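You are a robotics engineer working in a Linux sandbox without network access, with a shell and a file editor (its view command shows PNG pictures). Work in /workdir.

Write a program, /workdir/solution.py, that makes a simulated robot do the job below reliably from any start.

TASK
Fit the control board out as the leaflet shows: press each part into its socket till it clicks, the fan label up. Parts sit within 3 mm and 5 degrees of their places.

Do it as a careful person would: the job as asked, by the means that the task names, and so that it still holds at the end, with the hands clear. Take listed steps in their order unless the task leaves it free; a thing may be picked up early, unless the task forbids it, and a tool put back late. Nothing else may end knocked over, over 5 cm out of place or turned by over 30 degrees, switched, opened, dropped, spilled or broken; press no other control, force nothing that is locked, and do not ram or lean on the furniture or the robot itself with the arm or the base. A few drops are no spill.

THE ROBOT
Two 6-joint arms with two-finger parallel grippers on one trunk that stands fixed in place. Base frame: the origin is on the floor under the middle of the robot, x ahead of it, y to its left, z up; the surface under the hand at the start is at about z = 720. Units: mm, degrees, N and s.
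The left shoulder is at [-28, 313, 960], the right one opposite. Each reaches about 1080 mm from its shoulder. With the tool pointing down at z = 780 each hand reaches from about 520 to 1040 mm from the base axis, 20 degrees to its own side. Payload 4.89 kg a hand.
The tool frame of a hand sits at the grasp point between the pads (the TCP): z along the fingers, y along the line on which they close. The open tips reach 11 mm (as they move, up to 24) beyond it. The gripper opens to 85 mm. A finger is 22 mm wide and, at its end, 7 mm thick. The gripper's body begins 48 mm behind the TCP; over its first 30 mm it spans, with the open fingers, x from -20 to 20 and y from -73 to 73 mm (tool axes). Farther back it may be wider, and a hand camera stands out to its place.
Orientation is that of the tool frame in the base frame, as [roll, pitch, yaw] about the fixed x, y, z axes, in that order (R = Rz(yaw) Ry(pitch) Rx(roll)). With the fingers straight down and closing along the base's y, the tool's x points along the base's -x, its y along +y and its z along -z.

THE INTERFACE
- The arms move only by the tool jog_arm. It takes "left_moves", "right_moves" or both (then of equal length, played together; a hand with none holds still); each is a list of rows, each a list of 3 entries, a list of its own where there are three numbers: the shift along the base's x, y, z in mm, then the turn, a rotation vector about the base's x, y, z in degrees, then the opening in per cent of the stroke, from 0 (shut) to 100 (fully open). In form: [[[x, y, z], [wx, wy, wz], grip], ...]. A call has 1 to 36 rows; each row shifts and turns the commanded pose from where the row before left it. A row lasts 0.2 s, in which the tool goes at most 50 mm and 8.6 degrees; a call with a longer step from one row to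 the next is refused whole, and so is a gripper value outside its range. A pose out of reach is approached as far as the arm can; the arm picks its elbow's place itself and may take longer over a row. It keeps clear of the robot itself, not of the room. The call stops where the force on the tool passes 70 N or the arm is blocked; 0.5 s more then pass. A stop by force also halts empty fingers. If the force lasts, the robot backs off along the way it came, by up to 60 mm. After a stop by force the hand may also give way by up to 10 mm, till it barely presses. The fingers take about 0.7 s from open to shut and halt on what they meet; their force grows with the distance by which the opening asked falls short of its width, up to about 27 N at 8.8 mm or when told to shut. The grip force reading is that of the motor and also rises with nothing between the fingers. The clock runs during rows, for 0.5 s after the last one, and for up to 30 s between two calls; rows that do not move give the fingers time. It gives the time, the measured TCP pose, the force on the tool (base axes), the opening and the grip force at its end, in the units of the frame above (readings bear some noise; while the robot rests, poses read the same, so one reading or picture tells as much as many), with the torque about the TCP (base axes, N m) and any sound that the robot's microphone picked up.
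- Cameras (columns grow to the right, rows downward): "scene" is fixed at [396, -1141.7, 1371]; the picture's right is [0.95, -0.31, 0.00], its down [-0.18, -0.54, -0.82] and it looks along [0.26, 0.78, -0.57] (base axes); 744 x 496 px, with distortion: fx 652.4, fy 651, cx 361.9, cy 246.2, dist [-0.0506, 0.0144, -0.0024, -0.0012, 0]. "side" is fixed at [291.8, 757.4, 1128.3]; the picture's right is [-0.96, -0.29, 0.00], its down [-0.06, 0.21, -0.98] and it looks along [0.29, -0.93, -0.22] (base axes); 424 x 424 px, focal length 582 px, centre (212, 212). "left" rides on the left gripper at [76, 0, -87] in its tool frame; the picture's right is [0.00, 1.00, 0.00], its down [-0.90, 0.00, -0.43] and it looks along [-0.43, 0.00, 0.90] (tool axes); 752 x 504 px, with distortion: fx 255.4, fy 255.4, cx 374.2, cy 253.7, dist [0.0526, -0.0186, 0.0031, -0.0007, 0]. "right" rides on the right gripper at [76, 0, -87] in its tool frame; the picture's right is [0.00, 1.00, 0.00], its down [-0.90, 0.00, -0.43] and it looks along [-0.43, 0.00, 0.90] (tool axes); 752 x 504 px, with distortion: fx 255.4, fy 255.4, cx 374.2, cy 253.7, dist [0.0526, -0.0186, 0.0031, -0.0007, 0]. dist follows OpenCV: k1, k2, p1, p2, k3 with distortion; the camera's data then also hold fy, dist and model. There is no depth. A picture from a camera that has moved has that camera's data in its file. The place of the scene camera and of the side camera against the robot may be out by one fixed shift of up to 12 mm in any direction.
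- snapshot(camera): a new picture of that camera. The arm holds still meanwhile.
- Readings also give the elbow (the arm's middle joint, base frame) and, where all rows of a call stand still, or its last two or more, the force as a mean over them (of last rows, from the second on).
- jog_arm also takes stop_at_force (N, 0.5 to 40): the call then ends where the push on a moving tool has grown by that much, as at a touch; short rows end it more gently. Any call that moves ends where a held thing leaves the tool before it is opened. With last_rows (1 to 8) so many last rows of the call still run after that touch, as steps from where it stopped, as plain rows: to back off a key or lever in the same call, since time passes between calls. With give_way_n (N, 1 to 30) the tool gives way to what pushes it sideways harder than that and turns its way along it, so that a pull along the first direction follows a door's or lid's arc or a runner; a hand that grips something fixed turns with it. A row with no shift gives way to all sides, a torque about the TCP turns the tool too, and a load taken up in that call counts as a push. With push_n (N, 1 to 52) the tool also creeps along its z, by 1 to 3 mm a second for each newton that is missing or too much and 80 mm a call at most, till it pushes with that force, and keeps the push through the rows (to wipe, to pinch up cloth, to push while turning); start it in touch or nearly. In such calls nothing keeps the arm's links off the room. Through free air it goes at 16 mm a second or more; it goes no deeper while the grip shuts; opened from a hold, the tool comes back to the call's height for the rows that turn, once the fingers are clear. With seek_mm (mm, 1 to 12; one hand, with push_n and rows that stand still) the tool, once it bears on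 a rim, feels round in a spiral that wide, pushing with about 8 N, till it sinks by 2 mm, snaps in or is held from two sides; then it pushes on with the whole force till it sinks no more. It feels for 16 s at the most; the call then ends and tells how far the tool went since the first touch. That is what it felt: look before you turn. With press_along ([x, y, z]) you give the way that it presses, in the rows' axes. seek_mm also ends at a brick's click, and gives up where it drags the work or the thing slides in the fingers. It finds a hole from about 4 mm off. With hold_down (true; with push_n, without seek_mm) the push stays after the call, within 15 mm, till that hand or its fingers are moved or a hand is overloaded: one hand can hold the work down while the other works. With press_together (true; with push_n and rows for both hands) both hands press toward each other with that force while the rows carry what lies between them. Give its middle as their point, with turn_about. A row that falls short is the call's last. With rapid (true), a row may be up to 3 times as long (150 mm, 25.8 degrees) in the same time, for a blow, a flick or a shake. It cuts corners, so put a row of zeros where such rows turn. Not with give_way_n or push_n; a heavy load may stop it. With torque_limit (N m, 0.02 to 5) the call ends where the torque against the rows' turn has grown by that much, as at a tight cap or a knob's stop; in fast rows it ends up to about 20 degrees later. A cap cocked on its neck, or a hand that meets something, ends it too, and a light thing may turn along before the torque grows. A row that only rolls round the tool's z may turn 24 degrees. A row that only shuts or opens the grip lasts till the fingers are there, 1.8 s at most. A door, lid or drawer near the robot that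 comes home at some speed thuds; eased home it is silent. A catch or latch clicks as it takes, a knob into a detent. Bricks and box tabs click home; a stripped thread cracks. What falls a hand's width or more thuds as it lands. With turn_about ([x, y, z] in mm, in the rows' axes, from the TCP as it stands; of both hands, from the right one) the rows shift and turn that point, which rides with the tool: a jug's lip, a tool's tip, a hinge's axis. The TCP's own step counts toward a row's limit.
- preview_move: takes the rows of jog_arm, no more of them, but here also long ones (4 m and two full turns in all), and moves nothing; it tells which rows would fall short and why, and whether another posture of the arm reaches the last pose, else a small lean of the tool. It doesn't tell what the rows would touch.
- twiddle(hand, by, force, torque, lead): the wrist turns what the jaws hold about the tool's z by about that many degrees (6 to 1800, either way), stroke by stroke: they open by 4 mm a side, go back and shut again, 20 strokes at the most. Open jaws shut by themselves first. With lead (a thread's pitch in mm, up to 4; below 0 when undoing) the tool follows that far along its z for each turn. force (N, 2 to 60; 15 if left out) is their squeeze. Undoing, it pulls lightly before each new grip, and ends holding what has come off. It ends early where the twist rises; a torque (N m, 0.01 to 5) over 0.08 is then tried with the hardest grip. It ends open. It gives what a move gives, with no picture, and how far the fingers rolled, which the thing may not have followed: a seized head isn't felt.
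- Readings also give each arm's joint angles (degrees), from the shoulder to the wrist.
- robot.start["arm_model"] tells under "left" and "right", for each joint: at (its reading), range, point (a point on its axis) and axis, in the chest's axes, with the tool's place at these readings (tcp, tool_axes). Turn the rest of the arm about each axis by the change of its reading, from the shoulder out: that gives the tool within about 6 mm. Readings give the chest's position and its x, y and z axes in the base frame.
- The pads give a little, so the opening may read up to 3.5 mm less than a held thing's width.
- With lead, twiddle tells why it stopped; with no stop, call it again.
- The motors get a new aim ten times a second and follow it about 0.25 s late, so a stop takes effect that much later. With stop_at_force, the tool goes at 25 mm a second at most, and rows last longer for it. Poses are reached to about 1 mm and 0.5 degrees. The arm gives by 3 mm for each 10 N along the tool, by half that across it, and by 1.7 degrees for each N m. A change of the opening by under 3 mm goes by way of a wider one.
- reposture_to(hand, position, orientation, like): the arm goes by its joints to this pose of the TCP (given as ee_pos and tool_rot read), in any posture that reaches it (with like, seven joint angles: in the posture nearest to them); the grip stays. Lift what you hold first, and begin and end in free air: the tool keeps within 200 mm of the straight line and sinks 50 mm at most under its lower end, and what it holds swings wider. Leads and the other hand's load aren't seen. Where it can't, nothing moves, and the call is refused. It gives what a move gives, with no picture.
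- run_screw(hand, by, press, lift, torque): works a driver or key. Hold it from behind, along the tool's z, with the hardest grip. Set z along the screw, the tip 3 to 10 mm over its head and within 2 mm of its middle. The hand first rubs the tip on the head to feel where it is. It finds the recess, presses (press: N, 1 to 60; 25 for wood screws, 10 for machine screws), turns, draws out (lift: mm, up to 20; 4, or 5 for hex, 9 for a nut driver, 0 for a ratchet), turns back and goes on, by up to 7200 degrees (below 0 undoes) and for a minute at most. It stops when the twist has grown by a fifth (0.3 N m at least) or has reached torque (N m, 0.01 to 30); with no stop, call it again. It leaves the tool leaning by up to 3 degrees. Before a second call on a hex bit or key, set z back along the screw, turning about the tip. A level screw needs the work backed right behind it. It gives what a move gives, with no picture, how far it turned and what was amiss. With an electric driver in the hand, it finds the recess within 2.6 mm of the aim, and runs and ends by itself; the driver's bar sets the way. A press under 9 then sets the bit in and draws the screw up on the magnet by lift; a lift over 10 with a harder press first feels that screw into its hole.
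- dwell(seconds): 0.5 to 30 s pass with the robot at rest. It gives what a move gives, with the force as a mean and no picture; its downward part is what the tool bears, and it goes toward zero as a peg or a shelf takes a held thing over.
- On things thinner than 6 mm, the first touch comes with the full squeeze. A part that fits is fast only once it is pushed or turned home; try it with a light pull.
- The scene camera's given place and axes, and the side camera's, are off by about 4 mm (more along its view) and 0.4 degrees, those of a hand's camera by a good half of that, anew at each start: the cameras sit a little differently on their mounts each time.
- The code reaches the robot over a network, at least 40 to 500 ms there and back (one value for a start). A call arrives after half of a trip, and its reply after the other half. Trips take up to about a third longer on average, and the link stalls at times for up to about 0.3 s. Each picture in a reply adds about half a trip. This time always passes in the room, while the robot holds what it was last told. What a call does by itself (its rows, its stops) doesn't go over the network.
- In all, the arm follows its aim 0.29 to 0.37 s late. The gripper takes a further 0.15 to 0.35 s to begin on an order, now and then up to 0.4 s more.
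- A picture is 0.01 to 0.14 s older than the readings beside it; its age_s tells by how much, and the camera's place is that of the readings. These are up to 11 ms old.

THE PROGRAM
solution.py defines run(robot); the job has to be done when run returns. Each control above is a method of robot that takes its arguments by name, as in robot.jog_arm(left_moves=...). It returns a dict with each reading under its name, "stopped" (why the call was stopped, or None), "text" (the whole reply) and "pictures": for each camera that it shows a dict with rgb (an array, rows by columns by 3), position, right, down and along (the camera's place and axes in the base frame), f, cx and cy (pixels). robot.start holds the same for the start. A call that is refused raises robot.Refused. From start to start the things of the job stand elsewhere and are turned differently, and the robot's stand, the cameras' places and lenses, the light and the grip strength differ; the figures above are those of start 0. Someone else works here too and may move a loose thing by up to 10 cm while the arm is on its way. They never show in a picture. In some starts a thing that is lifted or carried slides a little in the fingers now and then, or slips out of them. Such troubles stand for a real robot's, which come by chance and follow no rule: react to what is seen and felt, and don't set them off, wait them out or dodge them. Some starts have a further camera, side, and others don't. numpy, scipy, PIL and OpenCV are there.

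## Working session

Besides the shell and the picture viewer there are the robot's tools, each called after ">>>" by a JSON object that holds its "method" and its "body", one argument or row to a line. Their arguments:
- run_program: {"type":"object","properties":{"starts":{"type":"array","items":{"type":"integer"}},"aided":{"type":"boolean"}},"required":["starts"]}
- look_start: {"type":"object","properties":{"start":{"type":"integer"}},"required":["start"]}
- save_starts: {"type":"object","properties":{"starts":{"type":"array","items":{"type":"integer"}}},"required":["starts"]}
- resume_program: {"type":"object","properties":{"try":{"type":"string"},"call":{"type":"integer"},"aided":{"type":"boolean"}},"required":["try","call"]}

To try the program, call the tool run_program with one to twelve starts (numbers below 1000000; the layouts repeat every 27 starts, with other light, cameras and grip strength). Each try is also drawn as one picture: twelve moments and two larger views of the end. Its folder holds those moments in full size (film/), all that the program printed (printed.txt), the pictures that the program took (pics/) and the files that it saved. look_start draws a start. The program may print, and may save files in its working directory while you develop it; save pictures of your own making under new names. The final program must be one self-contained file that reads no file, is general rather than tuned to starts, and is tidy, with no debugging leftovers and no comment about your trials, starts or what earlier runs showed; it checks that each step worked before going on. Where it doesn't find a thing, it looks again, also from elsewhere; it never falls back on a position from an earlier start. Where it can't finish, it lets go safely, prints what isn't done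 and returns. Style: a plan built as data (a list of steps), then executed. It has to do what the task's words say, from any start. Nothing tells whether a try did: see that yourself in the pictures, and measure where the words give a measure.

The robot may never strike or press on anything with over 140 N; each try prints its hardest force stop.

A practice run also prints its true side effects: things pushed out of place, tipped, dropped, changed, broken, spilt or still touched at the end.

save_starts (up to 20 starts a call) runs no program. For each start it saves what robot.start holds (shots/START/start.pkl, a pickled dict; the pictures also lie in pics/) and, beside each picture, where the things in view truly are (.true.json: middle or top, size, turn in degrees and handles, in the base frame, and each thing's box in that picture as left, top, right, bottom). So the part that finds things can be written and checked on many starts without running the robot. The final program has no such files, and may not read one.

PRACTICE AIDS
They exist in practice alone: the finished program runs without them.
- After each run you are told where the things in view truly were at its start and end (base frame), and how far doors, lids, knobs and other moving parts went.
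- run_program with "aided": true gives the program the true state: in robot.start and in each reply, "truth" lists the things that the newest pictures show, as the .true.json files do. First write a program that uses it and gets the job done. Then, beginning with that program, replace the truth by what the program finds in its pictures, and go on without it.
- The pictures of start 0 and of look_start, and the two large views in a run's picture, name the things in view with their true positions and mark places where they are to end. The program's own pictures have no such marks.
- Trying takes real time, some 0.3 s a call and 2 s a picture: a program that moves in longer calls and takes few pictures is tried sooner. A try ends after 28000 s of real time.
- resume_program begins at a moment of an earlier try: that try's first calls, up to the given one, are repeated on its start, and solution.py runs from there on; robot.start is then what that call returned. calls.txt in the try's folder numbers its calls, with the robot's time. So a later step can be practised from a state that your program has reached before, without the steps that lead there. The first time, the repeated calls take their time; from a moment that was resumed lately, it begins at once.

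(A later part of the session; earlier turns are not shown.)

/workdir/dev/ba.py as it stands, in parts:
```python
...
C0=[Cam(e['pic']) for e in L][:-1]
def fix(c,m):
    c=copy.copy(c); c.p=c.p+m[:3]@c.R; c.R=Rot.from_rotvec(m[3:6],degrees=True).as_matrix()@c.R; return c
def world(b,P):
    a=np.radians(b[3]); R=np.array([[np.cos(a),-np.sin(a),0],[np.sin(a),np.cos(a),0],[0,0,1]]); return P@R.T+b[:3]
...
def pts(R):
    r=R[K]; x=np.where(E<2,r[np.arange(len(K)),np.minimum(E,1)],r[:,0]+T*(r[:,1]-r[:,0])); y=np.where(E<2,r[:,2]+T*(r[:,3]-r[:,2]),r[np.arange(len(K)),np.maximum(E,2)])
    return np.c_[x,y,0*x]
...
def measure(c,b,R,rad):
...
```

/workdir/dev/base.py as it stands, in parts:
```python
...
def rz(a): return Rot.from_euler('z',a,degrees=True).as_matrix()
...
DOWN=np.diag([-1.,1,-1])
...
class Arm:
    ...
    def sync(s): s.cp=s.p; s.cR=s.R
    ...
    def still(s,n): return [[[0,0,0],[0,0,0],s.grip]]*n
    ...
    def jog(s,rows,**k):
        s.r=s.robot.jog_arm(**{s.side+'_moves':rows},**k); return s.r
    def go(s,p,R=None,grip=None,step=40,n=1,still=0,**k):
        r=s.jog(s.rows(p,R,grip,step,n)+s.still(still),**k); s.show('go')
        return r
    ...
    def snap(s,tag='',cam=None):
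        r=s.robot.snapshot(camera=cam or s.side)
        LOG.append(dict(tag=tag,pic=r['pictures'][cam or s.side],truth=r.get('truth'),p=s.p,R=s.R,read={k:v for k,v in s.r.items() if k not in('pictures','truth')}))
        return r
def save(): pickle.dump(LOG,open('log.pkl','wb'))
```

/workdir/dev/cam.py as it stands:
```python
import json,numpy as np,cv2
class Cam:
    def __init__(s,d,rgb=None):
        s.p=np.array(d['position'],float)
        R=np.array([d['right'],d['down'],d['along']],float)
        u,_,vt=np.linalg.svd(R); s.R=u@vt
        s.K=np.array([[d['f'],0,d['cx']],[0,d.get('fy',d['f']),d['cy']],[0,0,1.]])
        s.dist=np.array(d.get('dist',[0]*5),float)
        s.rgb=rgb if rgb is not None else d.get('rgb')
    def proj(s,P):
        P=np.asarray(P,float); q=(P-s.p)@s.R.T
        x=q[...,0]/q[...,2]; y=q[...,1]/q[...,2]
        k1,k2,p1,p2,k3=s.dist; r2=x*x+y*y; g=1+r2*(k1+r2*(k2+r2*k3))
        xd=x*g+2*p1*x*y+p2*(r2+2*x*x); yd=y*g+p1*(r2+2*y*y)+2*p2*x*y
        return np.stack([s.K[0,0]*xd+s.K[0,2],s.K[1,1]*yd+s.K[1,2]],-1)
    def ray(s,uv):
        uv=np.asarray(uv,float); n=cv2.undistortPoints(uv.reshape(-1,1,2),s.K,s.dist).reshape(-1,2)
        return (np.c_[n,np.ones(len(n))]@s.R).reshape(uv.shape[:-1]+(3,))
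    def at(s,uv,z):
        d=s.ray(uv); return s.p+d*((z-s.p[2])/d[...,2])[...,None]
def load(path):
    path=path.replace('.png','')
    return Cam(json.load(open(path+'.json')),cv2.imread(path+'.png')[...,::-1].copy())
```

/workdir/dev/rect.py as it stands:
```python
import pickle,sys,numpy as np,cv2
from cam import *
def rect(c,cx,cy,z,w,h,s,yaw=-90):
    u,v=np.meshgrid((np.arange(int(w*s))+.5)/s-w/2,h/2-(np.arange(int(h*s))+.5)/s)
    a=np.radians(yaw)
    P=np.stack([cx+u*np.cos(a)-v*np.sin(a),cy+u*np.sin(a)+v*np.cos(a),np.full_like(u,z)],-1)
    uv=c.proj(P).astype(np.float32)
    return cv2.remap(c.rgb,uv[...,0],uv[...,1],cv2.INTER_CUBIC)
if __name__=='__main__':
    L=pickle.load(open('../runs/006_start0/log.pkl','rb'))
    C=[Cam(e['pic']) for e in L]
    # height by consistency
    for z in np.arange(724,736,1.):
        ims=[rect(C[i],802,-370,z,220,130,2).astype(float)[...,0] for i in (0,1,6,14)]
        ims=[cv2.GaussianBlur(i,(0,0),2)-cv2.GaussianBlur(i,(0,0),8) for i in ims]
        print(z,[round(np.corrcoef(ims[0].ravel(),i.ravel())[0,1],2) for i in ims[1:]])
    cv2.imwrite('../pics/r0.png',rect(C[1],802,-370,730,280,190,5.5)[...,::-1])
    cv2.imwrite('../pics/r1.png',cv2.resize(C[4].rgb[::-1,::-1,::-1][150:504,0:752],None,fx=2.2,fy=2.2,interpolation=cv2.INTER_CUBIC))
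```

```bash
cd /workdir; cat runs/007_start0/printed.txt | sed 's/  */ /g; s/0.0, //' | cut -c1-130
```

```text
go [ 450. 250. 1050.] err [ 0.7 2.8 -1.6] [-0.2 0. -0. ] None 2.5 F [0.3, 0.2, 0.5] w 85.3 0.1 []
go [ 780. -370. 850.] err [0.2 2.6 0.1] [-0. -0. 0.] None 6.0 F [-0.1, 0.1, 0.1] w 85.2 0.0 []
s [ 780. -370. 849.5] [ 780. -368.3 850.2] [0. 1.7 0.7] [-6.6, 39.4, 80.6, 120.0, 90.0, -6.7] [-180.0, 0.0, -179.9] 7.0
s [ 780. -370. 849.] [ 780. -368.3 850.1] [0. 1.7 1.1] [-6.6, 39.4, 80.6, 120.0, 90.0, -6.7] [-180.0, 0.0, -179.9] 8.0
s [ 780. -370. 848.5] [ 780.3 -368.5 849.2] [0.3 1.5 0.7] [-6.6, 39.5, 80.7, 120.1, 90.0, -6.6] [-180.0, 0.0, -179.9] 9.0
s [ 780. -370. 848.] [ 780. -368.3 848.4] [0. 1.7 0.4] [-6.6, 39.5, 80.7, 120.2, 90.0, -6.6] [-180.0, 0.0, -179.9] 10.0
s [ 780. -370. 847.5] [ 780. -368.3 848.4] [0. 1.7 0.9] [-6.6, 39.5, 80.7, 120.3, 90.0, -6.6] [-180.0, 0.0, -179.9] 11.1
s [ 780. -370. 847.] [ 779.9 -368.3 847.3] [-0.1 1.7 0.3] [-6.6, 39.6, 80.7, 120.4, 90.0, -6.6] [-180.0, 0.0, -179.9] 12.1
s [ 780. -370. 846.5] [ 779.9 -368.3 847.3] [-0.1 1.7 0.8] [-6.6, 39.6, 80.8, 120.4, 90.0, -6.6] [-180.0, 0.0, -179.9] 13.1
s [ 780. -370. 846.] [ 779.6 -369.2 847.3] [-0.4 0.8 1.3] [-6.7, 39.6, 80.8, 120.4, 90.0, -6.7] [-180.0, 0.0, -180.0] 14.1
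s [ 780. -370. 845.5] [ 778.6 -368.9 846.5] [-1.4 1.1 1. ] [-6.7, 39.5, 81.1, 120.6, 90.0, -6.7] [-180.0, 0.0, -179.9] 15.1
s [ 780. -370. 845.] [ 778.7 -369.1 845.3] [-1.3 0.9 0.3] [-6.7, 39.6, 81.1, 120.7, 90.0, -6.7] [-180.0, 0.0, -179.9] 16.1
s [ 780. -370. 844.5] [ 779.6 -369.1 845.1] [-0.4 0.9 0.6] [-6.7, 39.7, 80.9, 120.6, 90.0, -6.7] [-180.0, 0.0, -179.9] 17.1
s [ 780. -370. 844.] [ 779.7 -369.3 843.9] [-0.3 0.7 -0.1] [-6.7, 39.8, 81.0, 120.8, 90.0, -6.7] [-180.0, 0.0, -179.9] 18.1
s [ 780. -370. 843.5] [ 779.6 -369.3 844. ] [-0.4 0.7 0.5] [-6.7, 39.8, 81.0, 120.8, 90.0, -6.7] [-180.0, 0.0, -179.9] 19.1
s [ 780. -370. 843.] [ 779.5 -369.5 843.1] [-0.5 0.5 0.1] [-6.7, 39.8, 81.0, 120.9, 90.0, -6.7] [-180.0, 0.0, -179.9] 20.2
s [ 780. -370. 842.5] [ 780. -370.4 843.1] [ 0. -0.4 0.6] [-6.8, 39.9, 80.9, 120.8, 90.0, -6.8] [-180.0, 0.0, -179.9] 21.2
s [ 780. -370. 842.] [ 779.3 -370.3 842.1] [-0.7 -0.3 0.1] [-6.8, 39.9, 81.2, 121.0, 90.0, -6.8] [-180.0, 0.0, -179.9] 22.2
s [ 780. -370. 841.5] [ 780.2 -370.6 842.3] [ 0.2 -0.6 0.8] [-6.8, 40.0, 80.9, 120.9, 90.0, -6.8] [-180.0, 0.0, -179.9] 23.2
s [ 780. -370. 841.] [ 779.3 -370.2 841.3] [-0.7 -0.2 0.3] [-6.8, 39.9, 81.2, 121.2, 90.0, -6.8] [-180.0, 0.0, -179.9] 24.2
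s [ 780. -370. 840.5] [ 780.6 -369.5 841.3] [0.6 0.5 0.8] [-6.7, 40.1, 80.9, 121.0, 90.0, -6.7] [-180.0, 0.0, -179.9] 25.3
s [ 780. -370. 840.] [ 780.7 -369.5 841.3] [0.7 0.5 1.3] [-6.7, 40.1, 80.9, 121.0, 90.0, -6.7] [-180.0, 0.0, -179.9] 26.4
s [ 780. -370. 839.5] [ 780.3 -369.6 840.5] [0.3 0.4 1. ] [-6.7, 40.2, 80.9, 121.1, 90.0, -6.7] [-180.0, 0.0, -179.9] 27.4
s [ 780. -370. 839.] [ 780.1 -370.8 839.4] [ 0.1 -0.8 0.4] [-6.8, 40.2, 81.1, 121.3, 90.0, -6.8] [-180.0, 0.0, -179.9] 28.4
s [ 780. -370. 838.5] [ 780. -370.8 839.3] [ 0. -0.8 0.8] [-6.8, 40.2, 81.1, 121.3, 90.0, -6.8] [-180.0, 0.0, -179.9] 29.4
s [ 780. -370. 838.] [ 780.3 -370.6 838.3] [ 0.3 -0.6 0.3] [-6.8, 40.3, 81.1, 121.4, 90.0, -6.8] [-180.0, 0.0, -179.9] 30.4

s [ 780. -370. 838.5] [ 780.3 -370.7 838.2] [ 0.3 -0.7 -0.3] [-6.8, 40.3, 81.1, 121.4, 90.0, -6.8] [-180.0, 0.0, -179.9] 31.4
s [ 780. -370. 839.] [ 780.3 -369.4 839.3] [0.3 0.6 0.3] [-6.7, 40.2, 81.0, 121.2, 90.0, -6.7] [-180.0, 0.0, -179.9] 32.4
s [ 780. -370. 839.5] [ 779.7 -369.4 839.3] [-0.3 0.6 -0.2] [-6.7, 40.1, 81.2, 121.3, 90.0, -6.7] [-180.0, 0.0, -179.9] 33.4
s [ 780. -370. 840.] [ 779.8 -369.1 840.3] [-0.2 0.9 0.3] [-6.7, 40.1, 81.1, 121.2, 90.0, -6.7] [-180.0, 0.0, -179.9] 34.4
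s [ 780. -370. 840.5] [ 779.8 -369.1 840.3] [-0.2 0.9 -0.2] [-6.7, 40.1, 81.1, 121.2, 90.0, -6.7] [-180.0, 0.0, -179.9] 35.4
s [ 780. -370. 841.] [ 779.8 -369.1 840.3] [-0.2 0.9 -0.7] [-6.7, 40.1, 81.1, 121.2, 90.0, -6.7] [-180.0, 0.0, -179.9] 36.4
s [ 780. -370. 841.5] [ 779.5 -369.2 840.8] [-0.5 0.8 -0.7] [-6.7, 40.0, 81.1, 121.1, 90.0, -6.7] [-180.0, 0.0, -179.9] 37.4
s [ 780. -370. 842.] [ 779.5 -369.2 841.2] [-0.5 0.8 -0.8] [-6.7, 40.0, 81.1, 121.1, 90.0, -6.7] [-180.0, 0.0, -179.9] 38.4
s [ 780. -370. 842.5] [ 779.7 -369.2 842.3] [-0.3 0.8 -0.2] [-6.7, 39.9, 81.0, 121.0, 90.0, -6.7] [-180.0, 0.0, -179.9] 39.4
s [ 780. -370. 843.] [ 779.8 -369.4 843.5] [-0.2 0.6 0.5] [-6.7, 39.8, 81.0, 120.8, 90.0, -6.7] [-180.0, 0.0, -179.9] 40.5

s [ 780.25 -370. 843. ] [ 779.5 -369.1 844.5] [-0.8 0.9 1.5] [-6.7, 39.8, 81.0, 120.7, 90.0, -6.7] [-180.0, 0.0, -179.9] 41.5
s [ 780.5 -370. 843. ] [ 779.5 -369.1 844.5] [-1. 0.9 1.5] [-6.7, 39.8, 81.0, 120.7, 90.0, -6.7] [-180.0, 0.0, -179.9] 42.5
s [ 780.75 -370. 843. ] [ 779.5 -369.1 844.5] [-1.2 0.9 1.5] [-6.7, 39.8, 81.0, 120.7, 90.0, -6.7] [-180.0, 0.0, -179.9] 43.5
s [ 781. -370. 843.] [ 780.5 -369.6 843.4] [-0.5 0.4 0.4] [-6.7, 40.0, 80.8, 120.7, 90.0, -6.7] [-180.0, 0.0, -179.9] 44.5
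s [ 781.25 -370. 843. ] [ 780.3 -369.4 843.6] [-1. 0.6 0.6] [-6.7, 39.9, 80.8, 120.7, 90.0, -6.7] [-180.0, 0.0, -179.9] 45.5
s [ 781.5 -370. 843. ] [ 781.5 -369.5 843.7] [0. 0.5 0.7] [-6.7, 40.0, 80.6, 120.6, 90.0, -6.7] [-180.0, 0.0, -179.9] 46.5
s [ 781.75 -370. 843. ] [ 781.4 -369.6 842.6] [-0.4 0.4 -0.4] [-6.7, 40.1, 80.7, 120.8, 90.0, -6.7] [-180.0, 0.0, -179.9] 47.6
s [ 782. -370. 843.] [ 781.4 -369.6 842.6] [-0.6 0.4 -0.4] [-6.7, 40.1, 80.7, 120.8, 90.0, -6.7] [-180.0, 0.0, -179.9] 48.7
s [ 782.25 -370. 843. ] [ 781. -370.3 843.4] [-1.2 -0.3 0.4] [-6.8, 40.0, 80.7, 120.7, 90.0, -6.8] [-180.0, 0.0, -179.9] 49.7
s [ 782.5 -370. 843. ] [ 781. -370.2 843.4] [-1.5 -0.2 0.4] [-6.8, 40.0, 80.7, 120.7, 90.0, -6.8] [-180.0, 0.0, -179.9] 50.7
s [ 782.75 -370. 843. ] [ 781.1 -369.5 843.5] [-1.6 0.5 0.5] [-6.7, 40.0, 80.6, 120.7, 90.0, -6.7] [-180.0, 0.0, -179.9] 51.7
s [ 783. -370. 843.] [ 782.2 -369.8 843.6] [-0.8 0.2 0.6] [-6.7, 40.1, 80.4, 120.6, 90.0, -6.8] [-180.0, 0.0, -179.9] 52.7
s [ 783.25 -370. 843. ] [ 783.2 -370.2 844.6] [-0. -0.2 1.6] [-6.7, 40.2, 80.2, 120.4, 90.0, -6.8] [-180.0, 0.0, -179.9] 53.7
s [ 783.5 -370. 843. ] [ 783.2 -370.2 844.5] [-0.3 -0.2 1.5] [-6.7, 40.2, 80.2, 120.4, 90.0, -6.8] [-180.0, 0.0, -179.9] 54.7
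s [ 783.75 -370. 843. ] [ 783.8 -369.1 843.4] [0. 0.9 0.4] [-6.6, 40.3, 80.1, 120.5, 90.0, -6.7] [-180.0, 0.0, -179.9] 55.7
s [ 784. -370. 843.] [ 783.1 -369.3 844.6] [-0.9 0.7 1.6] [-6.6, 40.2, 80.2, 120.4, 90.0, -6.7] [-180.0, 0.0, -179.9] 56.8

s [ 783.75 -370. 843. ] [ 783.5 -368.3 844.7] [-0.2 1.7 1.7] [-6.6, 40.2, 80.1, 120.3, 90.0, -6.6] [-180.0, 0.0, -179.9] 57.8
s [ 783.5 -370. 843. ] [ 782.1 -369. 844.3] [-1.4 1. 1.3] [-6.6, 40.1, 80.4, 120.5, 90.0, -6.7] [-180.0, 0.0, -180.0] 58.8
s [ 783.25 -370. 843. ] [ 781.8 -369.8 844.7] [-1.5 0.2 1.7] [-6.7, 40.0, 80.5, 120.5, 90.0, -6.7] [-180.0, 0.0, -179.9] 59.8
s [ 783. -370. 843.] [ 781.9 -369.7 843.5] [-1.1 0.3 0.5] [-6.7, 40.1, 80.5, 120.6, 90.0, -6.7] [-180.0, 0.0, -179.9] 60.9
s [ 782.75 -370. 843. ] [ 781.8 -369.7 843.5] [-1. 0.3 0.5] [-6.7, 40.1, 80.5, 120.6, 90.0, -6.7] [-180.0, 0.0, -179.9] 61.9
s [ 782.5 -370. 843. ] [ 781.8 -369.7 843.5] [-0.7 0.3 0.5] [-6.7, 40.1, 80.5, 120.6, 90.0, -6.7] [-180.0, 0.0, -179.9] 62.9
s [ 782.25 -370. 843. ] [ 781.8 -369.7 843.5] [-0.5 0.3 0.5] [-6.7, 40.1, 80.5, 120.6, 90.0, -6.7] [-180.0, 0.0, -179.9] 63.9
s [ 782. -370. 843.] [ 781.8 -369.7 843.5] [-0.2 0.3 0.5] [-6.7, 40.1, 80.5, 120.6, 90.0, -6.7] [-180.0, 0.0, -179.9] 64.8
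s [ 781.75 -370. 843. ] [ 780.9 -369.4 843.6] [-0.9 0.6 0.6] [-6.7, 40.0, 80.7, 120.7, 90.0, -6.7] [-180.0, 0.0, -179.9] 65.9
s [ 781.5 -370. 843. ] [ 780.9 -369.4 843.6] [-0.6 0.6 0.6] [-6.7, 40.0, 80.7, 120.7, 90.0, -6.7] [-180.0, 0.0, -179.9] 66.9
s [ 781.25 -370. 843. ] [ 781.8 -369.7 843.5] [0.5 0.3 0.5] [-6.7, 40.1, 80.5, 120.6, 90.0, -6.7] [-180.0, 0.0, -179.9] 67.9
s [ 781. -370. 843.] [ 781.8 -369.6 843.5] [0.8 0.4 0.5] [-6.7, 40.1, 80.5, 120.6, 90.0, -6.7] [-180.0, 0.0, -179.9] 68.9
s [ 780.75 -370. 843. ] [ 781.1 -369.4 843.6] [0.4 0.6 0.6] [-6.7, 40.0, 80.7, 120.7, 90.0, -6.7] [-180.0, 0.0, -179.9] 69.9
s [ 780.5 -370. 843. ] [ 780.6 -370.2 843.5] [ 0.1 -0.2 0.5] [-6.8, 39.9, 80.8, 120.7, 90.0, -6.8] [-180.0, 0.0, -179.9] 70.9
s [ 780.25 -370. 843. ] [ 780.5 -370.2 843.5] [ 0.2 -0.2 0.5] [-6.8, 39.9, 80.8, 120.7, 90.0, -6.8] [-180.0, 0.0, -179.9] 71.9
s [ 780. -370. 843.] [ 780. -368.7 843.4] [0. 1.3 0.4] [-6.7, 39.9, 80.9, 120.8, 90.0, -6.7] [-180.0, 0.0, -179.9] 72.9

s [ 780. -369.75 843. ] [ 780. -368.8 843.3] [0. 0.9 0.3] [-6.7, 39.9, 80.9, 120.8, 90.0, -6.7] [-180.0, 0.0, -179.9] 74.0
s [ 780. -369.5 843. ] [ 780. -368.8 843.3] [0. 0.7 0.3] [-6.7, 39.9, 80.9, 120.8, 90.0, -6.7] [-180.0, 0.0, -179.9] 75.0
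s [ 780. -369.25 843. ] [ 780. -368.8 843.3] [0. 0.4 0.3] [-6.7, 39.9, 80.9, 120.8, 90.0, -6.7] [-180.0, 0.0, -179.9] 76.0
s [ 780. -369. 843.] [ 780. -368.8 843.3] [0. 0.2 0.3] [-6.7, 39.9, 80.9, 120.8, 90.0, -6.7] [-180.0, 0.0, -179.9] 77.0
s [ 780. -368.75 843. ] [ 780. -368.8 843.3] [ 0. -0.1 0.3] [-6.7, 39.9, 80.9, 120.8, 90.0, -6.7] [-180.0, 0.0, -179.9] 78.0
s [ 780. -368.5 843. ] [ 780. -368.8 843.3] [ 0. -0.3 0.3] [-6.7, 39.9, 80.9, 120.8, 90.0, -6.7] [-180.0, 0.0, -179.9] 79.1
s [ 780. -368.25 843. ] [ 780. -368.8 843.3] [ 0. -0.6 0.3] [-6.7, 39.9, 80.9, 120.8, 90.0, -6.7] [-180.0, 0.0, -179.9] 80.1
s [ 780. -368. 843.] [ 780.3 -368.2 843.5] [ 0.3 -0.2 0.5] [-6.6, 39.9, 80.8, 120.7, 90.0, -6.6] [-180.0, 0.0, -179.9] 81.1
s [ 780. -367.75 843. ] [ 780.3 -368.2 843.5] [ 0.3 -0.4 0.5] [-6.6, 39.9, 80.8, 120.7, 90.0, -6.6] [-180.0, 0.0, -179.9] 82.1
s [ 780. -367.5 843. ] [ 780.6 -367.2 843.5] [0.6 0.3 0.5] [-6.5, 40.0, 80.7, 120.7, 90.0, -6.5] [-180.0, 0.0, -179.9] 83.1
s [ 780. -367.25 843. ] [ 780.6 -367.2 843.5] [0.6 0.1 0.5] [-6.5, 40.0, 80.7, 120.7, 90.0, -6.5] [-180.0, 0.0, -179.9] 84.1
s [ 780. -367. 843.] [ 780.6 -367.3 843.5] [ 0.6 -0.3 0.5] [-6.5, 40.0, 80.7, 120.7, 90.0, -6.5] [-180.0, 0.0, -179.9] 85.1
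s [ 780. -366.75 843. ] [ 779.9 -366.8 843.5] [-0.1 -0.1 0.5] [-6.5, 39.8, 81.0, 120.8, 90.0, -6.5] [-180.0, 0.0, -179.9] 86.2
s [ 780. -366.5 843. ] [ 779.8 -366.8 843.5] [-0.2 -0.3 0.5] [-6.5, 39.9, 81.0, 120.8, 90.0, -6.5] [-180.0, 0.0, -179.9] 87.2
s [ 780. -366.25 843. ] [ 779.8 -366.8 843.5] [-0.2 -0.6 0.5] [-6.5, 39.8, 81.0, 120.8, 90.0, -6.5] [-180.0, 0.0, -179.9] 88.2
s [ 780. -366. 843.] [ 780.4 -367.1 842.6] [ 0.4 -1.1 -0.4] [-6.5, 40.0, 80.8, 120.8, 90.0, -6.5] [-180.0, 0.0, -179.9] 89.2

s [ 780. -366.25 843. ] [ 779.6 -366.7 843.7] [-0.4 -0.4 0.7] [-6.5, 39.8, 81.0, 120.8, 90.0, -6.5] [-180.0, 0.0, -179.9] 90.2
s [ 780. -366.5 843. ] [ 780.2 -367.1 843.6] [ 0.2 -0.6 0.6] [-6.5, 39.9, 80.8, 120.7, 90.0, -6.5] [-180.0, 0.0, -179.9] 91.2
s [ 780. -366.75 843. ] [ 780.1 -367.7 843.7] [ 0.1 -0.9 0.7] [-6.6, 39.9, 80.9, 120.8, 90.0, -6.6] [-180.0, 0.0, -179.9] 92.2
s [ 780. -367. 843.] [ 781.4 -367.3 843.7] [ 1.4 -0.3 0.7] [-6.5, 40.0, 80.6, 120.6, 90.0, -6.6] [-180.0, 0.0, -179.9] 93.2
s [ 780. -367.25 843. ] [ 781.4 -367.3 843.6] [ 1.4 -0.1 0.6] [-6.5, 40.0, 80.6, 120.6, 90.0, -6.6] [-180.0, 0.0, -179.9] 94.2
s [ 780. -367.5 843. ] [ 780.6 -367. 843.7] [0.6 0.5 0.7] [-6.5, 39.9, 80.8, 120.7, 90.0, -6.5] [-180.0, 0.0, -179.9] 95.2
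s [ 780. -367.75 843. ] [ 780.5 -367. 843.7] [0.5 0.8 0.7] [-6.5, 39.9, 80.8, 120.7, 90.0, -6.5] [-180.0, 0.0, -179.9] 96.2
s [ 780. -368. 843.] [ 780.5 -367. 843.8] [0.5 1. 0.8] [-6.5, 39.9, 80.8, 120.7, 90.0, -6.5] [-180.0, 0.0, -179.9] 97.2
s [ 780. -368.25 843. ] [ 780.5 -367. 843.7] [0.5 1.2 0.7] [-6.5, 39.9, 80.8, 120.7, 90.0, -6.5] [-180.0, 0.0, -179.9] 98.2
s [ 780. -368.5 843. ] [ 780.7 -368.5 843.5] [0.7 0. 0.5] [-6.6, 40.0, 80.7, 120.7, 90.0, -6.6] [-180.0, 0.0, -179.9] 99.3
s [ 780. -368.75 843. ] [ 780.7 -368.5 843.5] [0.7 0.2 0.5] [-6.6, 40.0, 80.7, 120.7, 90.0, -6.6] [-180.0, 0.0, -179.9] 100.3
s [ 780. -369. 843.] [ 780.8 -369.4 843.9] [ 0.8 -0.4 0.9] [-6.7, 39.9, 80.8, 120.7, 90.0, -6.7] [-180.0, 0.0, -180.0] 101.4
s [ 780. -369.25 843. ] [ 779.9 -369.1 843.6] [-0.1 0.1 0.6] [-6.6, 39.8, 81.0, 120.8, 90.0, -6.7] [-180.0, 0.0, -179.9] 102.4
s [ 780. -369.5 843. ] [ 779.3 -369.8 843.6] [-0.7 -0.3 0.6] [-6.7, 39.8, 81.1, 120.8, 90.0, -6.8] [-180.0, 0.0, -179.9] 103.5
s [ 780. -369.75 843. ] [ 779.3 -369.8 843.6] [-0.7 -0.1 0.6] [-6.7, 39.8, 81.1, 120.8, 90.0, -6.8] [-180.0, 0.0, -179.9] 104.5
s [ 780. -370. 843.] [ 779.5 -369.9 842.7] [-0.5 0.1 -0.3] [-6.7, 39.8, 81.1, 121.0, 90.0, -6.8] [-180.0, 0.0, -179.9] 105.5

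s [ 780. -370. 841.] [ 779.2 -369.7 841.6] [-0.8 0.3 0.6] [-6.7, 39.9, 81.1, 121.1, 90.0, -6.8] [-180.0, 0.0, -179.9] 106.5
s [ 780. -370. 839.] [ 780.4 -370.2 839.5] [ 0.4 -0.2 0.5] [-6.7, 40.2, 81.0, 121.2, 90.0, -6.8] [-180.0, 0.0, -179.9] 107.6
s [ 780. -370. 837.] [ 779.4 -369.9 837.3] [-0.6 0.1 0.3] [-6.7, 40.2, 81.3, 121.5, 90.0, -6.8] [-180.0, 0.0, -180.0] 108.5
s [ 780. -370. 835.] [ 779.5 -369.6 835.4] [-0.5 0.4 0.4] [-6.7, 40.4, 81.4, 121.7, 90.0, -6.8] [-180.0, 0.0, -179.9] 109.5
s [ 780. -370. 833.] [ 779.4 -369.9 833.4] [-0.6 0.1 0.4] [-6.7, 40.5, 81.4, 122.0, 90.0, -6.8] [-180.0, 0.0, -179.9] 110.5
s [ 780. -370. 831.] [ 779.3 -369.7 831.5] [-0.7 0.3 0.5] [-6.7, 40.7, 81.5, 122.2, 90.0, -6.8] [-180.0, 0.0, -179.9] 111.6
s [ 780. -370. 829.] [ 780.6 -370.2 829.3] [ 0.6 -0.2 0.3] [-6.7, 40.9, 81.4, 122.3, 90.0, -6.8] [-180.0, 0.0, -179.9] 112.6
s [ 780. -370. 827.] [ 779.5 -369.8 827.3] [-0.5 0.2 0.3] [-6.7, 41.0, 81.7, 122.7, 90.0, -6.8] [-180.0, 0.0, -179.9] 113.6
s [ 780. -370. 825.] [ 781. -369.2 825.2] [1. 0.8 0.2] [-6.7, 41.3, 81.5, 122.8, 90.0, -6.7] [-180.0, 0.0, -179.9] 114.7
s [ 780. -370. 823.] [ 779.4 -369.5 823.3] [-0.6 0.5 0.3] [-6.7, 41.3, 81.9, 123.1, 90.0, -6.8] [-180.0, 0.0, -179.9] 115.7

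up [ 780. -370. 843.] [ 780.5 -370. 842.7] [ 0.5 0. -0.3] [-6.7, 39.9, 80.9, 120.8, 90.0, -6.8] [-180.0, 0.0, -180.0] 116.8
slow [ 780. -370. 823.] [ 780.1 -368.7 823. ] [0.1 1.3 0. ] [-6.6, 41.4, 81.7, 123.1, 90.0, -6.7] [-180.0, 0.0, -179.9] 119.7
up [ 780. -370. 843.] [ 778.8 -369.2 842.7] [-1.2 0.8 -0.3] [-6.7, 39.8, 81.2, 121.0, 90.0, -6.7] [-180.0, 0.0, -180.0] 121.0
saf [ 780. -370. 823.] [ 779.8 -369.7 823.9] [-0.2 0.3 0.9] [-6.7, 41.3, 81.7, 123.0, 90.0, -6.8] [-180.0, 0.0, -179.9] 122.6
up [ 780. -370. 843.] [ 779.8 -369.5 843.7] [-0.2 0.5 0.7] [-6.7, 39.8, 80.9, 120.8, 90.0, -6.7] [-180.0, 0.0, -179.9] 123.8
slow [ 780. -370. 823.] [ 779.9 -369.2 823.7] [-0.1 0.8 0.7] [-6.7, 41.3, 81.8, 123.0, 90.0, -6.7] [-180.0, 0.0, -179.9] 126.6
up [ 780. -370. 843.] [ 779.4 -370.2 843. ] [-0.6 -0.2 0. ] [-6.8, 39.8, 81.1, 120.9, 90.0, -6.8] [-180.0, 0.0, -179.9] 127.8
saf [ 780. -370. 823.] [ 780.5 -370. 823. ] [0.5 0. 0. ] [-6.7, 41.4, 81.6, 123.0, 90.0, -6.8] [-180.0, 0.0, -179.9] 129.4
up [ 780. -370. 843.] [ 779.9 -369.2 843.6] [-0.1 0.8 0.6] [-6.7, 39.8, 80.9, 120.8, 90.0, -6.7] [-180.0, 0.0, -179.9] 130.7
slow [ 780. -370. 823.] [ 781. -369.4 824.4] [1. 0.6 1.4] [-6.7, 41.4, 81.5, 122.8, 90.0, -6.7] [-180.0, 0.0, -179.9] 133.5
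up [ 780. -370. 843.] [ 780.5 -370.5 842.7] [ 0.5 -0.5 -0.3] [-6.8, 40.0, 80.9, 120.8, 90.0, -6.8] [-180.0, 0.0, -179.9] 134.7
saf [ 780. -370. 823.] [ 779. -368.7 823.6] [-1. 1.3 0.6] [-6.6, 41.2, 81.9, 123.1, 90.0, -6.7] [-180.0, 0.0, -179.9] 136.3
up [ 780. -370. 843.] [ 779.2 -369. 842.9] [-0.8 1. -0.1] [-6.6, 39.8, 81.1, 120.9, 90.0, -6.7] [-180.0, 0.0, -179.9] 137.5
slow [ 780. -370. 823.] [ 781.2 -369.5 823.8] [1.2 0.5 0.8] [-6.7, 41.4, 81.4, 122.9, 90.0, -6.7] [-180.0, 0.0, -179.9] 140.3
up [ 780. -370. 843.] [ 779.7 -370. 843.3] [-0.3 0. 0.3] [-6.7, 39.8, 81.0, 120.9, 90.0, -6.8] [-180.0, 0.0, -179.9] 141.6
saf [ 780. -370. 823.] [ 779.4 -369.9 824.7] [-0.6 0.1 1.7] [-6.7, 41.2, 81.7, 122.9, 90.0, -6.8] [-180.0, 0.0, -180.0] 143.2
push [ 780. -370. 823.] [ 779.9 -369.7 803.4] [ -0.1 0.3 -19.6] [-6.7, 42.8, 82.4, 125.2, 90.0, -6.8] [-180.0, 0.0, -179.9] 145.0
after [ 779.9 -369.7 803.4] [ 779.9 -369.7 803.7] [0. 0. 0.3] [-6.7, 42.8, 82.5, 125.2, 90.0, -6.8] [-180.0, 0.0, -179.9] 146.0
```

```bash
cd /workdir/dev; cat > ba2.py <<'E'
exec(open('ba.py').read().split("b=np.array([802")[0])
RR=dict(K1=(-104,56,25.6,20.9),K2=(-62,56,25.6,20.9),M1=(-10,54,27.8,17.8),M2=(30,54,27.8,17.8),M3=(70,54,27.8,17.8),MCU=(-84,4,45.8,28.9),J1=(-10,6,28.1,24.3),J2=(30,6,28.1,24.3),J3=(70,6,28.1,24.3),BZ=(104,8,20.3,19),LCD=(-94,-48,38.2,30.9),RF=(-2,-50,25.6,20.8),F1=(44,-50,31.8,8.9),F2=(90,-50,31.8,8.9))
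R=np.array([[x-w/2,x+w/2,y-h/2,y+h/2] for x,y,w,h in RR.values()])
b=np.array([782.6,-396.15,729.25,-90.1]); m=np.array([-1.78,0.1,0.77,0.04,0.08,-0.2])
for it in range(2):
    M={i:measure(fix(C0[i],m),b,R,2) for i in range(len(C0))}
    def res(x):
        W=world(x[6:10],pts(R))
        return np.concatenate([((fix(C0[i],x[:6]).proj(W[ok])-uv[ok])*n[ok]).sum(1) for i,(ok,uv,n) in M.items()]+[[(x[8]-729.25)*100]])
    x=least_squares(res,np.r_[m,b],loss='soft_l1',f_scale=0.3).x; m=x[:6]; b=x[6:]
    print(m,b,np.median(abs(res(x))))
pickle.dump((m,b),open('ba1.pkl','wb'))
C=[fix(c,m) for c in C0]
def prof(z,x0,y0,w,h,s=10,use=None):
    p=world(b,np.array([x0,y0,0.])); return [rect(C[i],p[0],p[1],b[2]+z,w,h,s,b[3]) for i in use]
for nm,(x0,y0,w,h),zs in [('J1',(-10,6,30,26),np.arange(4,11,.5)),('M1',(-10,54,30,20),np.arange(4,13,.5)),('F1',(44,-50,34,10),np.arange(4,11,.5)),('pot',(-44,-50,14,14),np.arange(3,20,1)),('post',(10,-14,7,7),np.arange(22,44,1))]:
    out=[]
    for z in zs:
        ims=np.array(prof(z,x0,y0,w,h,5,[1,5,6,8,9,12,13,17,18])).astype(np.float32).mean(-1)
        ims=np.array([cv2.GaussianBlur(i,(0,0),1)-cv2.GaussianBlur(i,(0,0),4) for i in ims]); ims=np.clip(ims,-8,8)
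        out.append(f"{z}:{ims.mean(0).std()/ims.std():.2f}")
    print(nm,*out)
E
python3 ba2.py
cd ..; cat >> dev/base.py <<'E'
def settle(a,p,R=None,tol=.35,tries=6,zt=1.):
    p=np.array(p,float)
    for k in range(tries):
        e=p-a.p; w=np.zeros(3) if R is None else Rot.from_matrix(R@a.R.T).as_rotvec(degrees=True)
        if np.hypot(*e[:2])<tol and abs(e[2])<zt and np.linalg.norm(w)<.4: break
        n=int(max(1,np.ceil(np.linalg.norm(e)/40),np.ceil(np.linalg.norm(w)/8)))
        a.jog([[(e/n).tolist(),(w/n).tolist(),a.grip]]*n)
    a.sync(); print('  settle',k,np.round(a.p-p,1),[l for l in a.r['text'].split('\n') if 'reach' in l])
def tip(w): return min(24,11+np.sqrt(57.15**2-(w/2-4.9)**2)-43.04)
def wrap(a): return (a+180)%360-180
def tell(a,tag):
    r=a.r; s=a.side
    print(' ',tag,a.p,r[s+'_tool_rot'],'F',r[s+'_contact_force'],'T',r[s+'_ft_torque'],'w',r[s+'_grip_width'],r[s+'_grip_force'],r['stopped'],[l for l in r['text'].split('\n') if not l.startswith(('left_','right_','time_s','chest','right joints','left joints'))])
def near(r,name,p):
    ts=[t for t in r['truth'] if t['name']==name]
    return min(ts,key=lambda t:np.linalg.norm(np.array(t['centre'][:2])-np.array(p[:2]))) if ts else None
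E
cat dev/base.py > solution.py; cat >> solution.py <<'E'
B=np.array([782.6,-396.15]); BY=-90.1
def bw(x,y): return B+(rz(BY)@[x,y,0])[:2]
def run(robot):
    T=robot.start.get('truth')
    a=Arm(robot,'right'); l=Arm(robot,'left')
    l.go([450,250,1050])
    a.go([600,-600,800],DOWN,grip=0)
    for p in [(600,-600),bw(-44,20),bw(-84,-6)]:
        settle(a,[p[0],p[1],790]); settle(a,[p[0],p[1],770 if p[0]>600 else 755])
        a.jog([[[0,0,-1],[0,0,0],0]]*30,stop_at_force=3); tell(a,'touch'); a.sync()
        settle(a,[p[0],p[1],790],tol=3)
    for i,sock,ax,w,gz in [(0,(-84,4),0,18,10),(3,(-10,6),90,22,10),(4,(-104,56),0,19,9),(7,(-10,54),0,16,11),(11,(-94,-48),0,28,10),(12,(-2,-50),0,18,10),(14,(-44,-50),0,20,5)]:
        t=T[i]; print(t)
        c=t['centre']; ty=t['yaw']+ax
        k=min((0,180),key=lambda k:max(abs(wrap(ty+k)),abs(wrap(BY+ax+k))))
        R=rz(wrap(ty+k))@DOWN; R2=rz(wrap(BY+ax+k))@DOWN
        a.grip=(w+16)/.85
        settle(a,[a.p[0],a.p[1],815],tol=3,zt=5); settle(a,[a.p[0],a.p[1],815],DOWN,tol=3,zt=5); settle(a,[c[0],c[1],815],R,tol=2,zt=5)
        z=720+gz+tip(w)
        settle(a,[c[0],c[1],z+20],R,tol=1); settle(a,[c[0],c[1],z],R)
        a.grip=0; a.jog(a.still(1)); tell(a,'grip')
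        settle(a,[c[0],c[1],815],tol=3,zt=5); r=a.snap(t['name']); print(a.p,near(r,t['name'],a.p))
        settle(a,[c[0],c[1],815],DOWN,tol=3,zt=5)
        s=bw(*sock)
        settle(a,[s[0],s[1],815],R2,tol=2,zt=5)
        settle(a,[s[0],s[1],z+28],R2,tol=1); r=a.snap(t['name']);  settle(a,[s[0],s[1],z+20],R2)
        for j in range(8):
            a.jog([[[0,0,-1],[0,0,0],0]]*15,stop_at_force=6); tell(a,'down')
            if 'click' in a.r['text'] or a.r['right_contact_force'][2]>35: break
        r=a.snap(t['name']); print(s,near(r,t['name'],a.p))
        a.grip=(w+12)/.85; a.jog(a.still(1)); tell(a,'open')
        settle(a,[a.p[0],a.p[1],800],tol=3,zt=5); r=a.snap(t['name']); print(s,near(r,t['name'],a.p))
    save()
E
```

```text
[-1.79  0.44  0.66 -0.06  0.07 -0.17] [ 782.61 -396.13  729.25  -89.99] 0.18456581329367508
[-1.78  0.45  0.66 -0.06  0.07 -0.16] [ 782.61 -396.13  729.25  -89.99] 0.2455368487099069
J1 4.0:0.40 4.5:0.39 5.0:0.39 5.5:0.39 6.0:0.41 6.5:0.42 7.0:0.44 7.5:0.47 8.0:0.51 8.5:0.54 9.0:0.54 9.5:0.53 10.0:0.52 10.5:0.49
M1 4.0:0.39 4.5:0.42 5.0:0.46 5.5:0.50 6.0:0.55 6.5:0.60 7.0:0.66 7.5:0.70 8.0:0.71 8.5:0.68 9.0:0.62 9.5:0.55 10.0:0.49 10.5:0.45 11.0:0.41 11.5:0.37 12.0:0.35 12.5:0.33
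F1 4.0:0.47 4.5:0.47 5.0:0.46 5.5:0.47 6.0:0.48 6.5:0.48 7.0:0.49 7.5:0.49 8.0:0.50 8.5:0.48 9.0:0.47 9.5:0.45 10.0:0.44 10.5:0.43
pot 3:0.37 4:0.44 5:0.53 6:0.64 7:0.74 8:0.73 9:0.64 10:0.57 11:0.50 12:0.43 13:0.40 14:0.38 15:0.37 16:0.39 17:0.39 18:0.42 19:0.44
post 22:0.38 23:0.37 24:0.36 25:0.30 26:0.30 27:0.29 28:0.32 29:0.48 30:0.52 31:0.43 32:0.39 33:0.33 34:0.33 35:0.38 36:0.46 37:0.59 38:0.58 39:0.51 40:0.39 41:0.29 42:0.31 43:0.29
```

>>> {"method": "run_program", "body": {
  "starts": [0],
  "aided": true
}}

```text
start 0: the program ran to its end; ended at 395 s after 305 calls; force stops 1, the hardest at 75 N; side effects: none; picture: runs/008_start0/film.png
truly, at the start (base frame, mm): controller module middle [632.0, -455.0, 729.0], turned 55.0 degrees; motor driver middle [636.0, -92.0, 731.0], turned 78.0 degrees; motor driver middle [881.0, -109.0, 731.0], turned 84.0 degrees; motor driver middle [887.0, -367.0, 731.0], turned -78.0 degrees; relay middle [565.0, -273.0, 732.0], turned 118.0 degrees; relay middle [662.0, -313.0, 732.0], turned -38.0 degrees; terminal plug middle [731.0, -618.0, 731.0], turned 147.0 degrees; terminal plug middle [641.0, -381.0, 731.0], turned -29.0 degrees; terminal plug middle [687.0, -575.0, 731.0], turned -123.0 degrees; fuse middle [558.0, -429.0, 724.0], turned -42.0 degrees; fuse middle [546.0, -184.0, 724.0], turned 78.0 degrees; display module middle [669.0, -179.0, 729.0], turned -174.0 degrees; radio module middle [734.0, -178.0, 729.0], turned 164.0 degrees; buzzer middle [844.0, -739.0, 730.0], turned 137.0 degrees; push-on knob middle [807.0, -206.0, 728.0], turned 45.0 degrees; cooling fan middle [808.0, -590.0, 727.0], turned -141.0 degrees
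truly, at the end (base frame, mm): controller module middle [787.0, -310.0, 748.0], turned -90.0 degrees; motor driver middle [636.0, -92.0, 731.0], turned 78.0 degrees; motor driver middle [881.0, -109.0, 731.0], turned 84.0 degrees; motor driver middle [789.0, -386.0, 745.0], turned -90.0 degrees; relay middle [839.0, -292.0, 750.0], turned -90.0 degrees; relay middle [662.0, -313.0, 732.0], turned -38.0 degrees; terminal plug middle [731.0, -618.0, 731.0], turned 147.0 degrees; terminal plug middle [837.0, -383.0, 749.0], turned -90.0 degrees; terminal plug middle [687.0, -575.0, 731.0], turned -123.0 degrees; fuse middle [558.0, -429.0, 724.0], turned -42.0 degrees; fuse middle [546.0, -184.0, 724.0], turned 78.0 degrees; display module middle [735.0, -302.0, 747.0], turned -90.0 degrees; radio module middle [733.0, -393.0, 748.0], turned -90.0 degrees; buzzer middle [844.0, -739.0, 730.0], turned 137.0 degrees; push-on knob middle [733.0, -352.0, 748.0], turned -90.0 degrees; cooling fan middle [808.0, -590.0, 727.0], turned -141.0 degrees
y as much as was asked; the commanded pose now lies on the row's line, as far along as the tool got"]
  down [ 733.  -352.4  768.3] [179.9, 0.2, 89.9] F [0.8, -1.0, 0.2] T [0.01, -0.01, -0.05] w 20.0 26.9 stopped in row 6 (right hand): the force on the tool changed by as much as was asked; the commanded pose now lies on the row's line, as far along as the tool got ['stops so far: 1, the hardest at 75 N', "stopped in row 6 (right hand): the force on the tool changed by as much as was asked; the commanded pose now lies on the row's line, as far along as the tool got"]
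  down [ 733.  -352.4  768.3] [179.9, 0.2, 89.9] F [0.4, -0.5, 0.4] T [-0.01, 0.01, 0.02] w 20.0 27.1 stopped in row 4 (right hand): the force on the tool changed by as much as was asked; the commanded pose now lies on the row's line, as far along as the tool got ['stops so far: 1, the hardest at 75 N', "stopped in row 4 (right hand): the force on the tool changed by as much as was asked; the commanded pose now lies on the row's line, as far along as the tool got"]
  down [ 733.  -352.4  768.3] [179.9, 0.2, 89.9] F [0.6, -0.2, 1.2] T [0.02, 0.03, 0.01] w 20.0 26.8 stopped in row 4 (right hand): the force on the tool changed by as much as was asked; the commanded pose now lies on the row's line, as far along as the tool got ['stops so far: 1, the hardest at 75 N', "stopped in row 4 (right hand): the force on the tool changed by as much as was asked; the commanded pose now lies on the row's line, as far along as the tool got"]
  down [ 733.  -352.4  768.3] [179.9, 0.1, 89.9] F [0.4, 0.2, 1.1] T [0.0, 0.02, -0.04] w 20.0 27.3 stopped in row 4 (right hand): the force on the tool changed by as much as was asked; the commanded pose now lies on the row's line, as far along as the tool got ['stops so far: 1, the hardest at 75 N', "stopped in row 4 (right hand): the force on the tool changed by as much as was asked; the commanded pose now lies on the row's line, as far along as the tool got"]
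[ 732.6768706 -352.0628006] {'name': 'push-on knob', 'centre': [733.0, -352.0, 748.0], 'size': [20.0, 20.0, 17.0], 'yaw': -90.0, 'tilt': 0, 'foot_top_z': [740.0, 757.0]}
  open [ 733.  -352.4  768.3] [179.9, 0.1, 89.9] F [0.7, 0.3, -0.8] T [-0.01, -0.01, -0.01] w 32.1 0.1 None ['stops so far: 1, the hardest at 75 N']
  settle 1 [ 1.   0.5 -0.2] []
[ 732.6768706 -352.0628006] {'name': 'push-on knob', 'centre': [733.0, -352.0, 748.0], 'size': [20.0, 20.0, 17.0], 'yaw': -90.0, 'tilt': 0, 'foot_top_z': [740.0, 757.0]}
```

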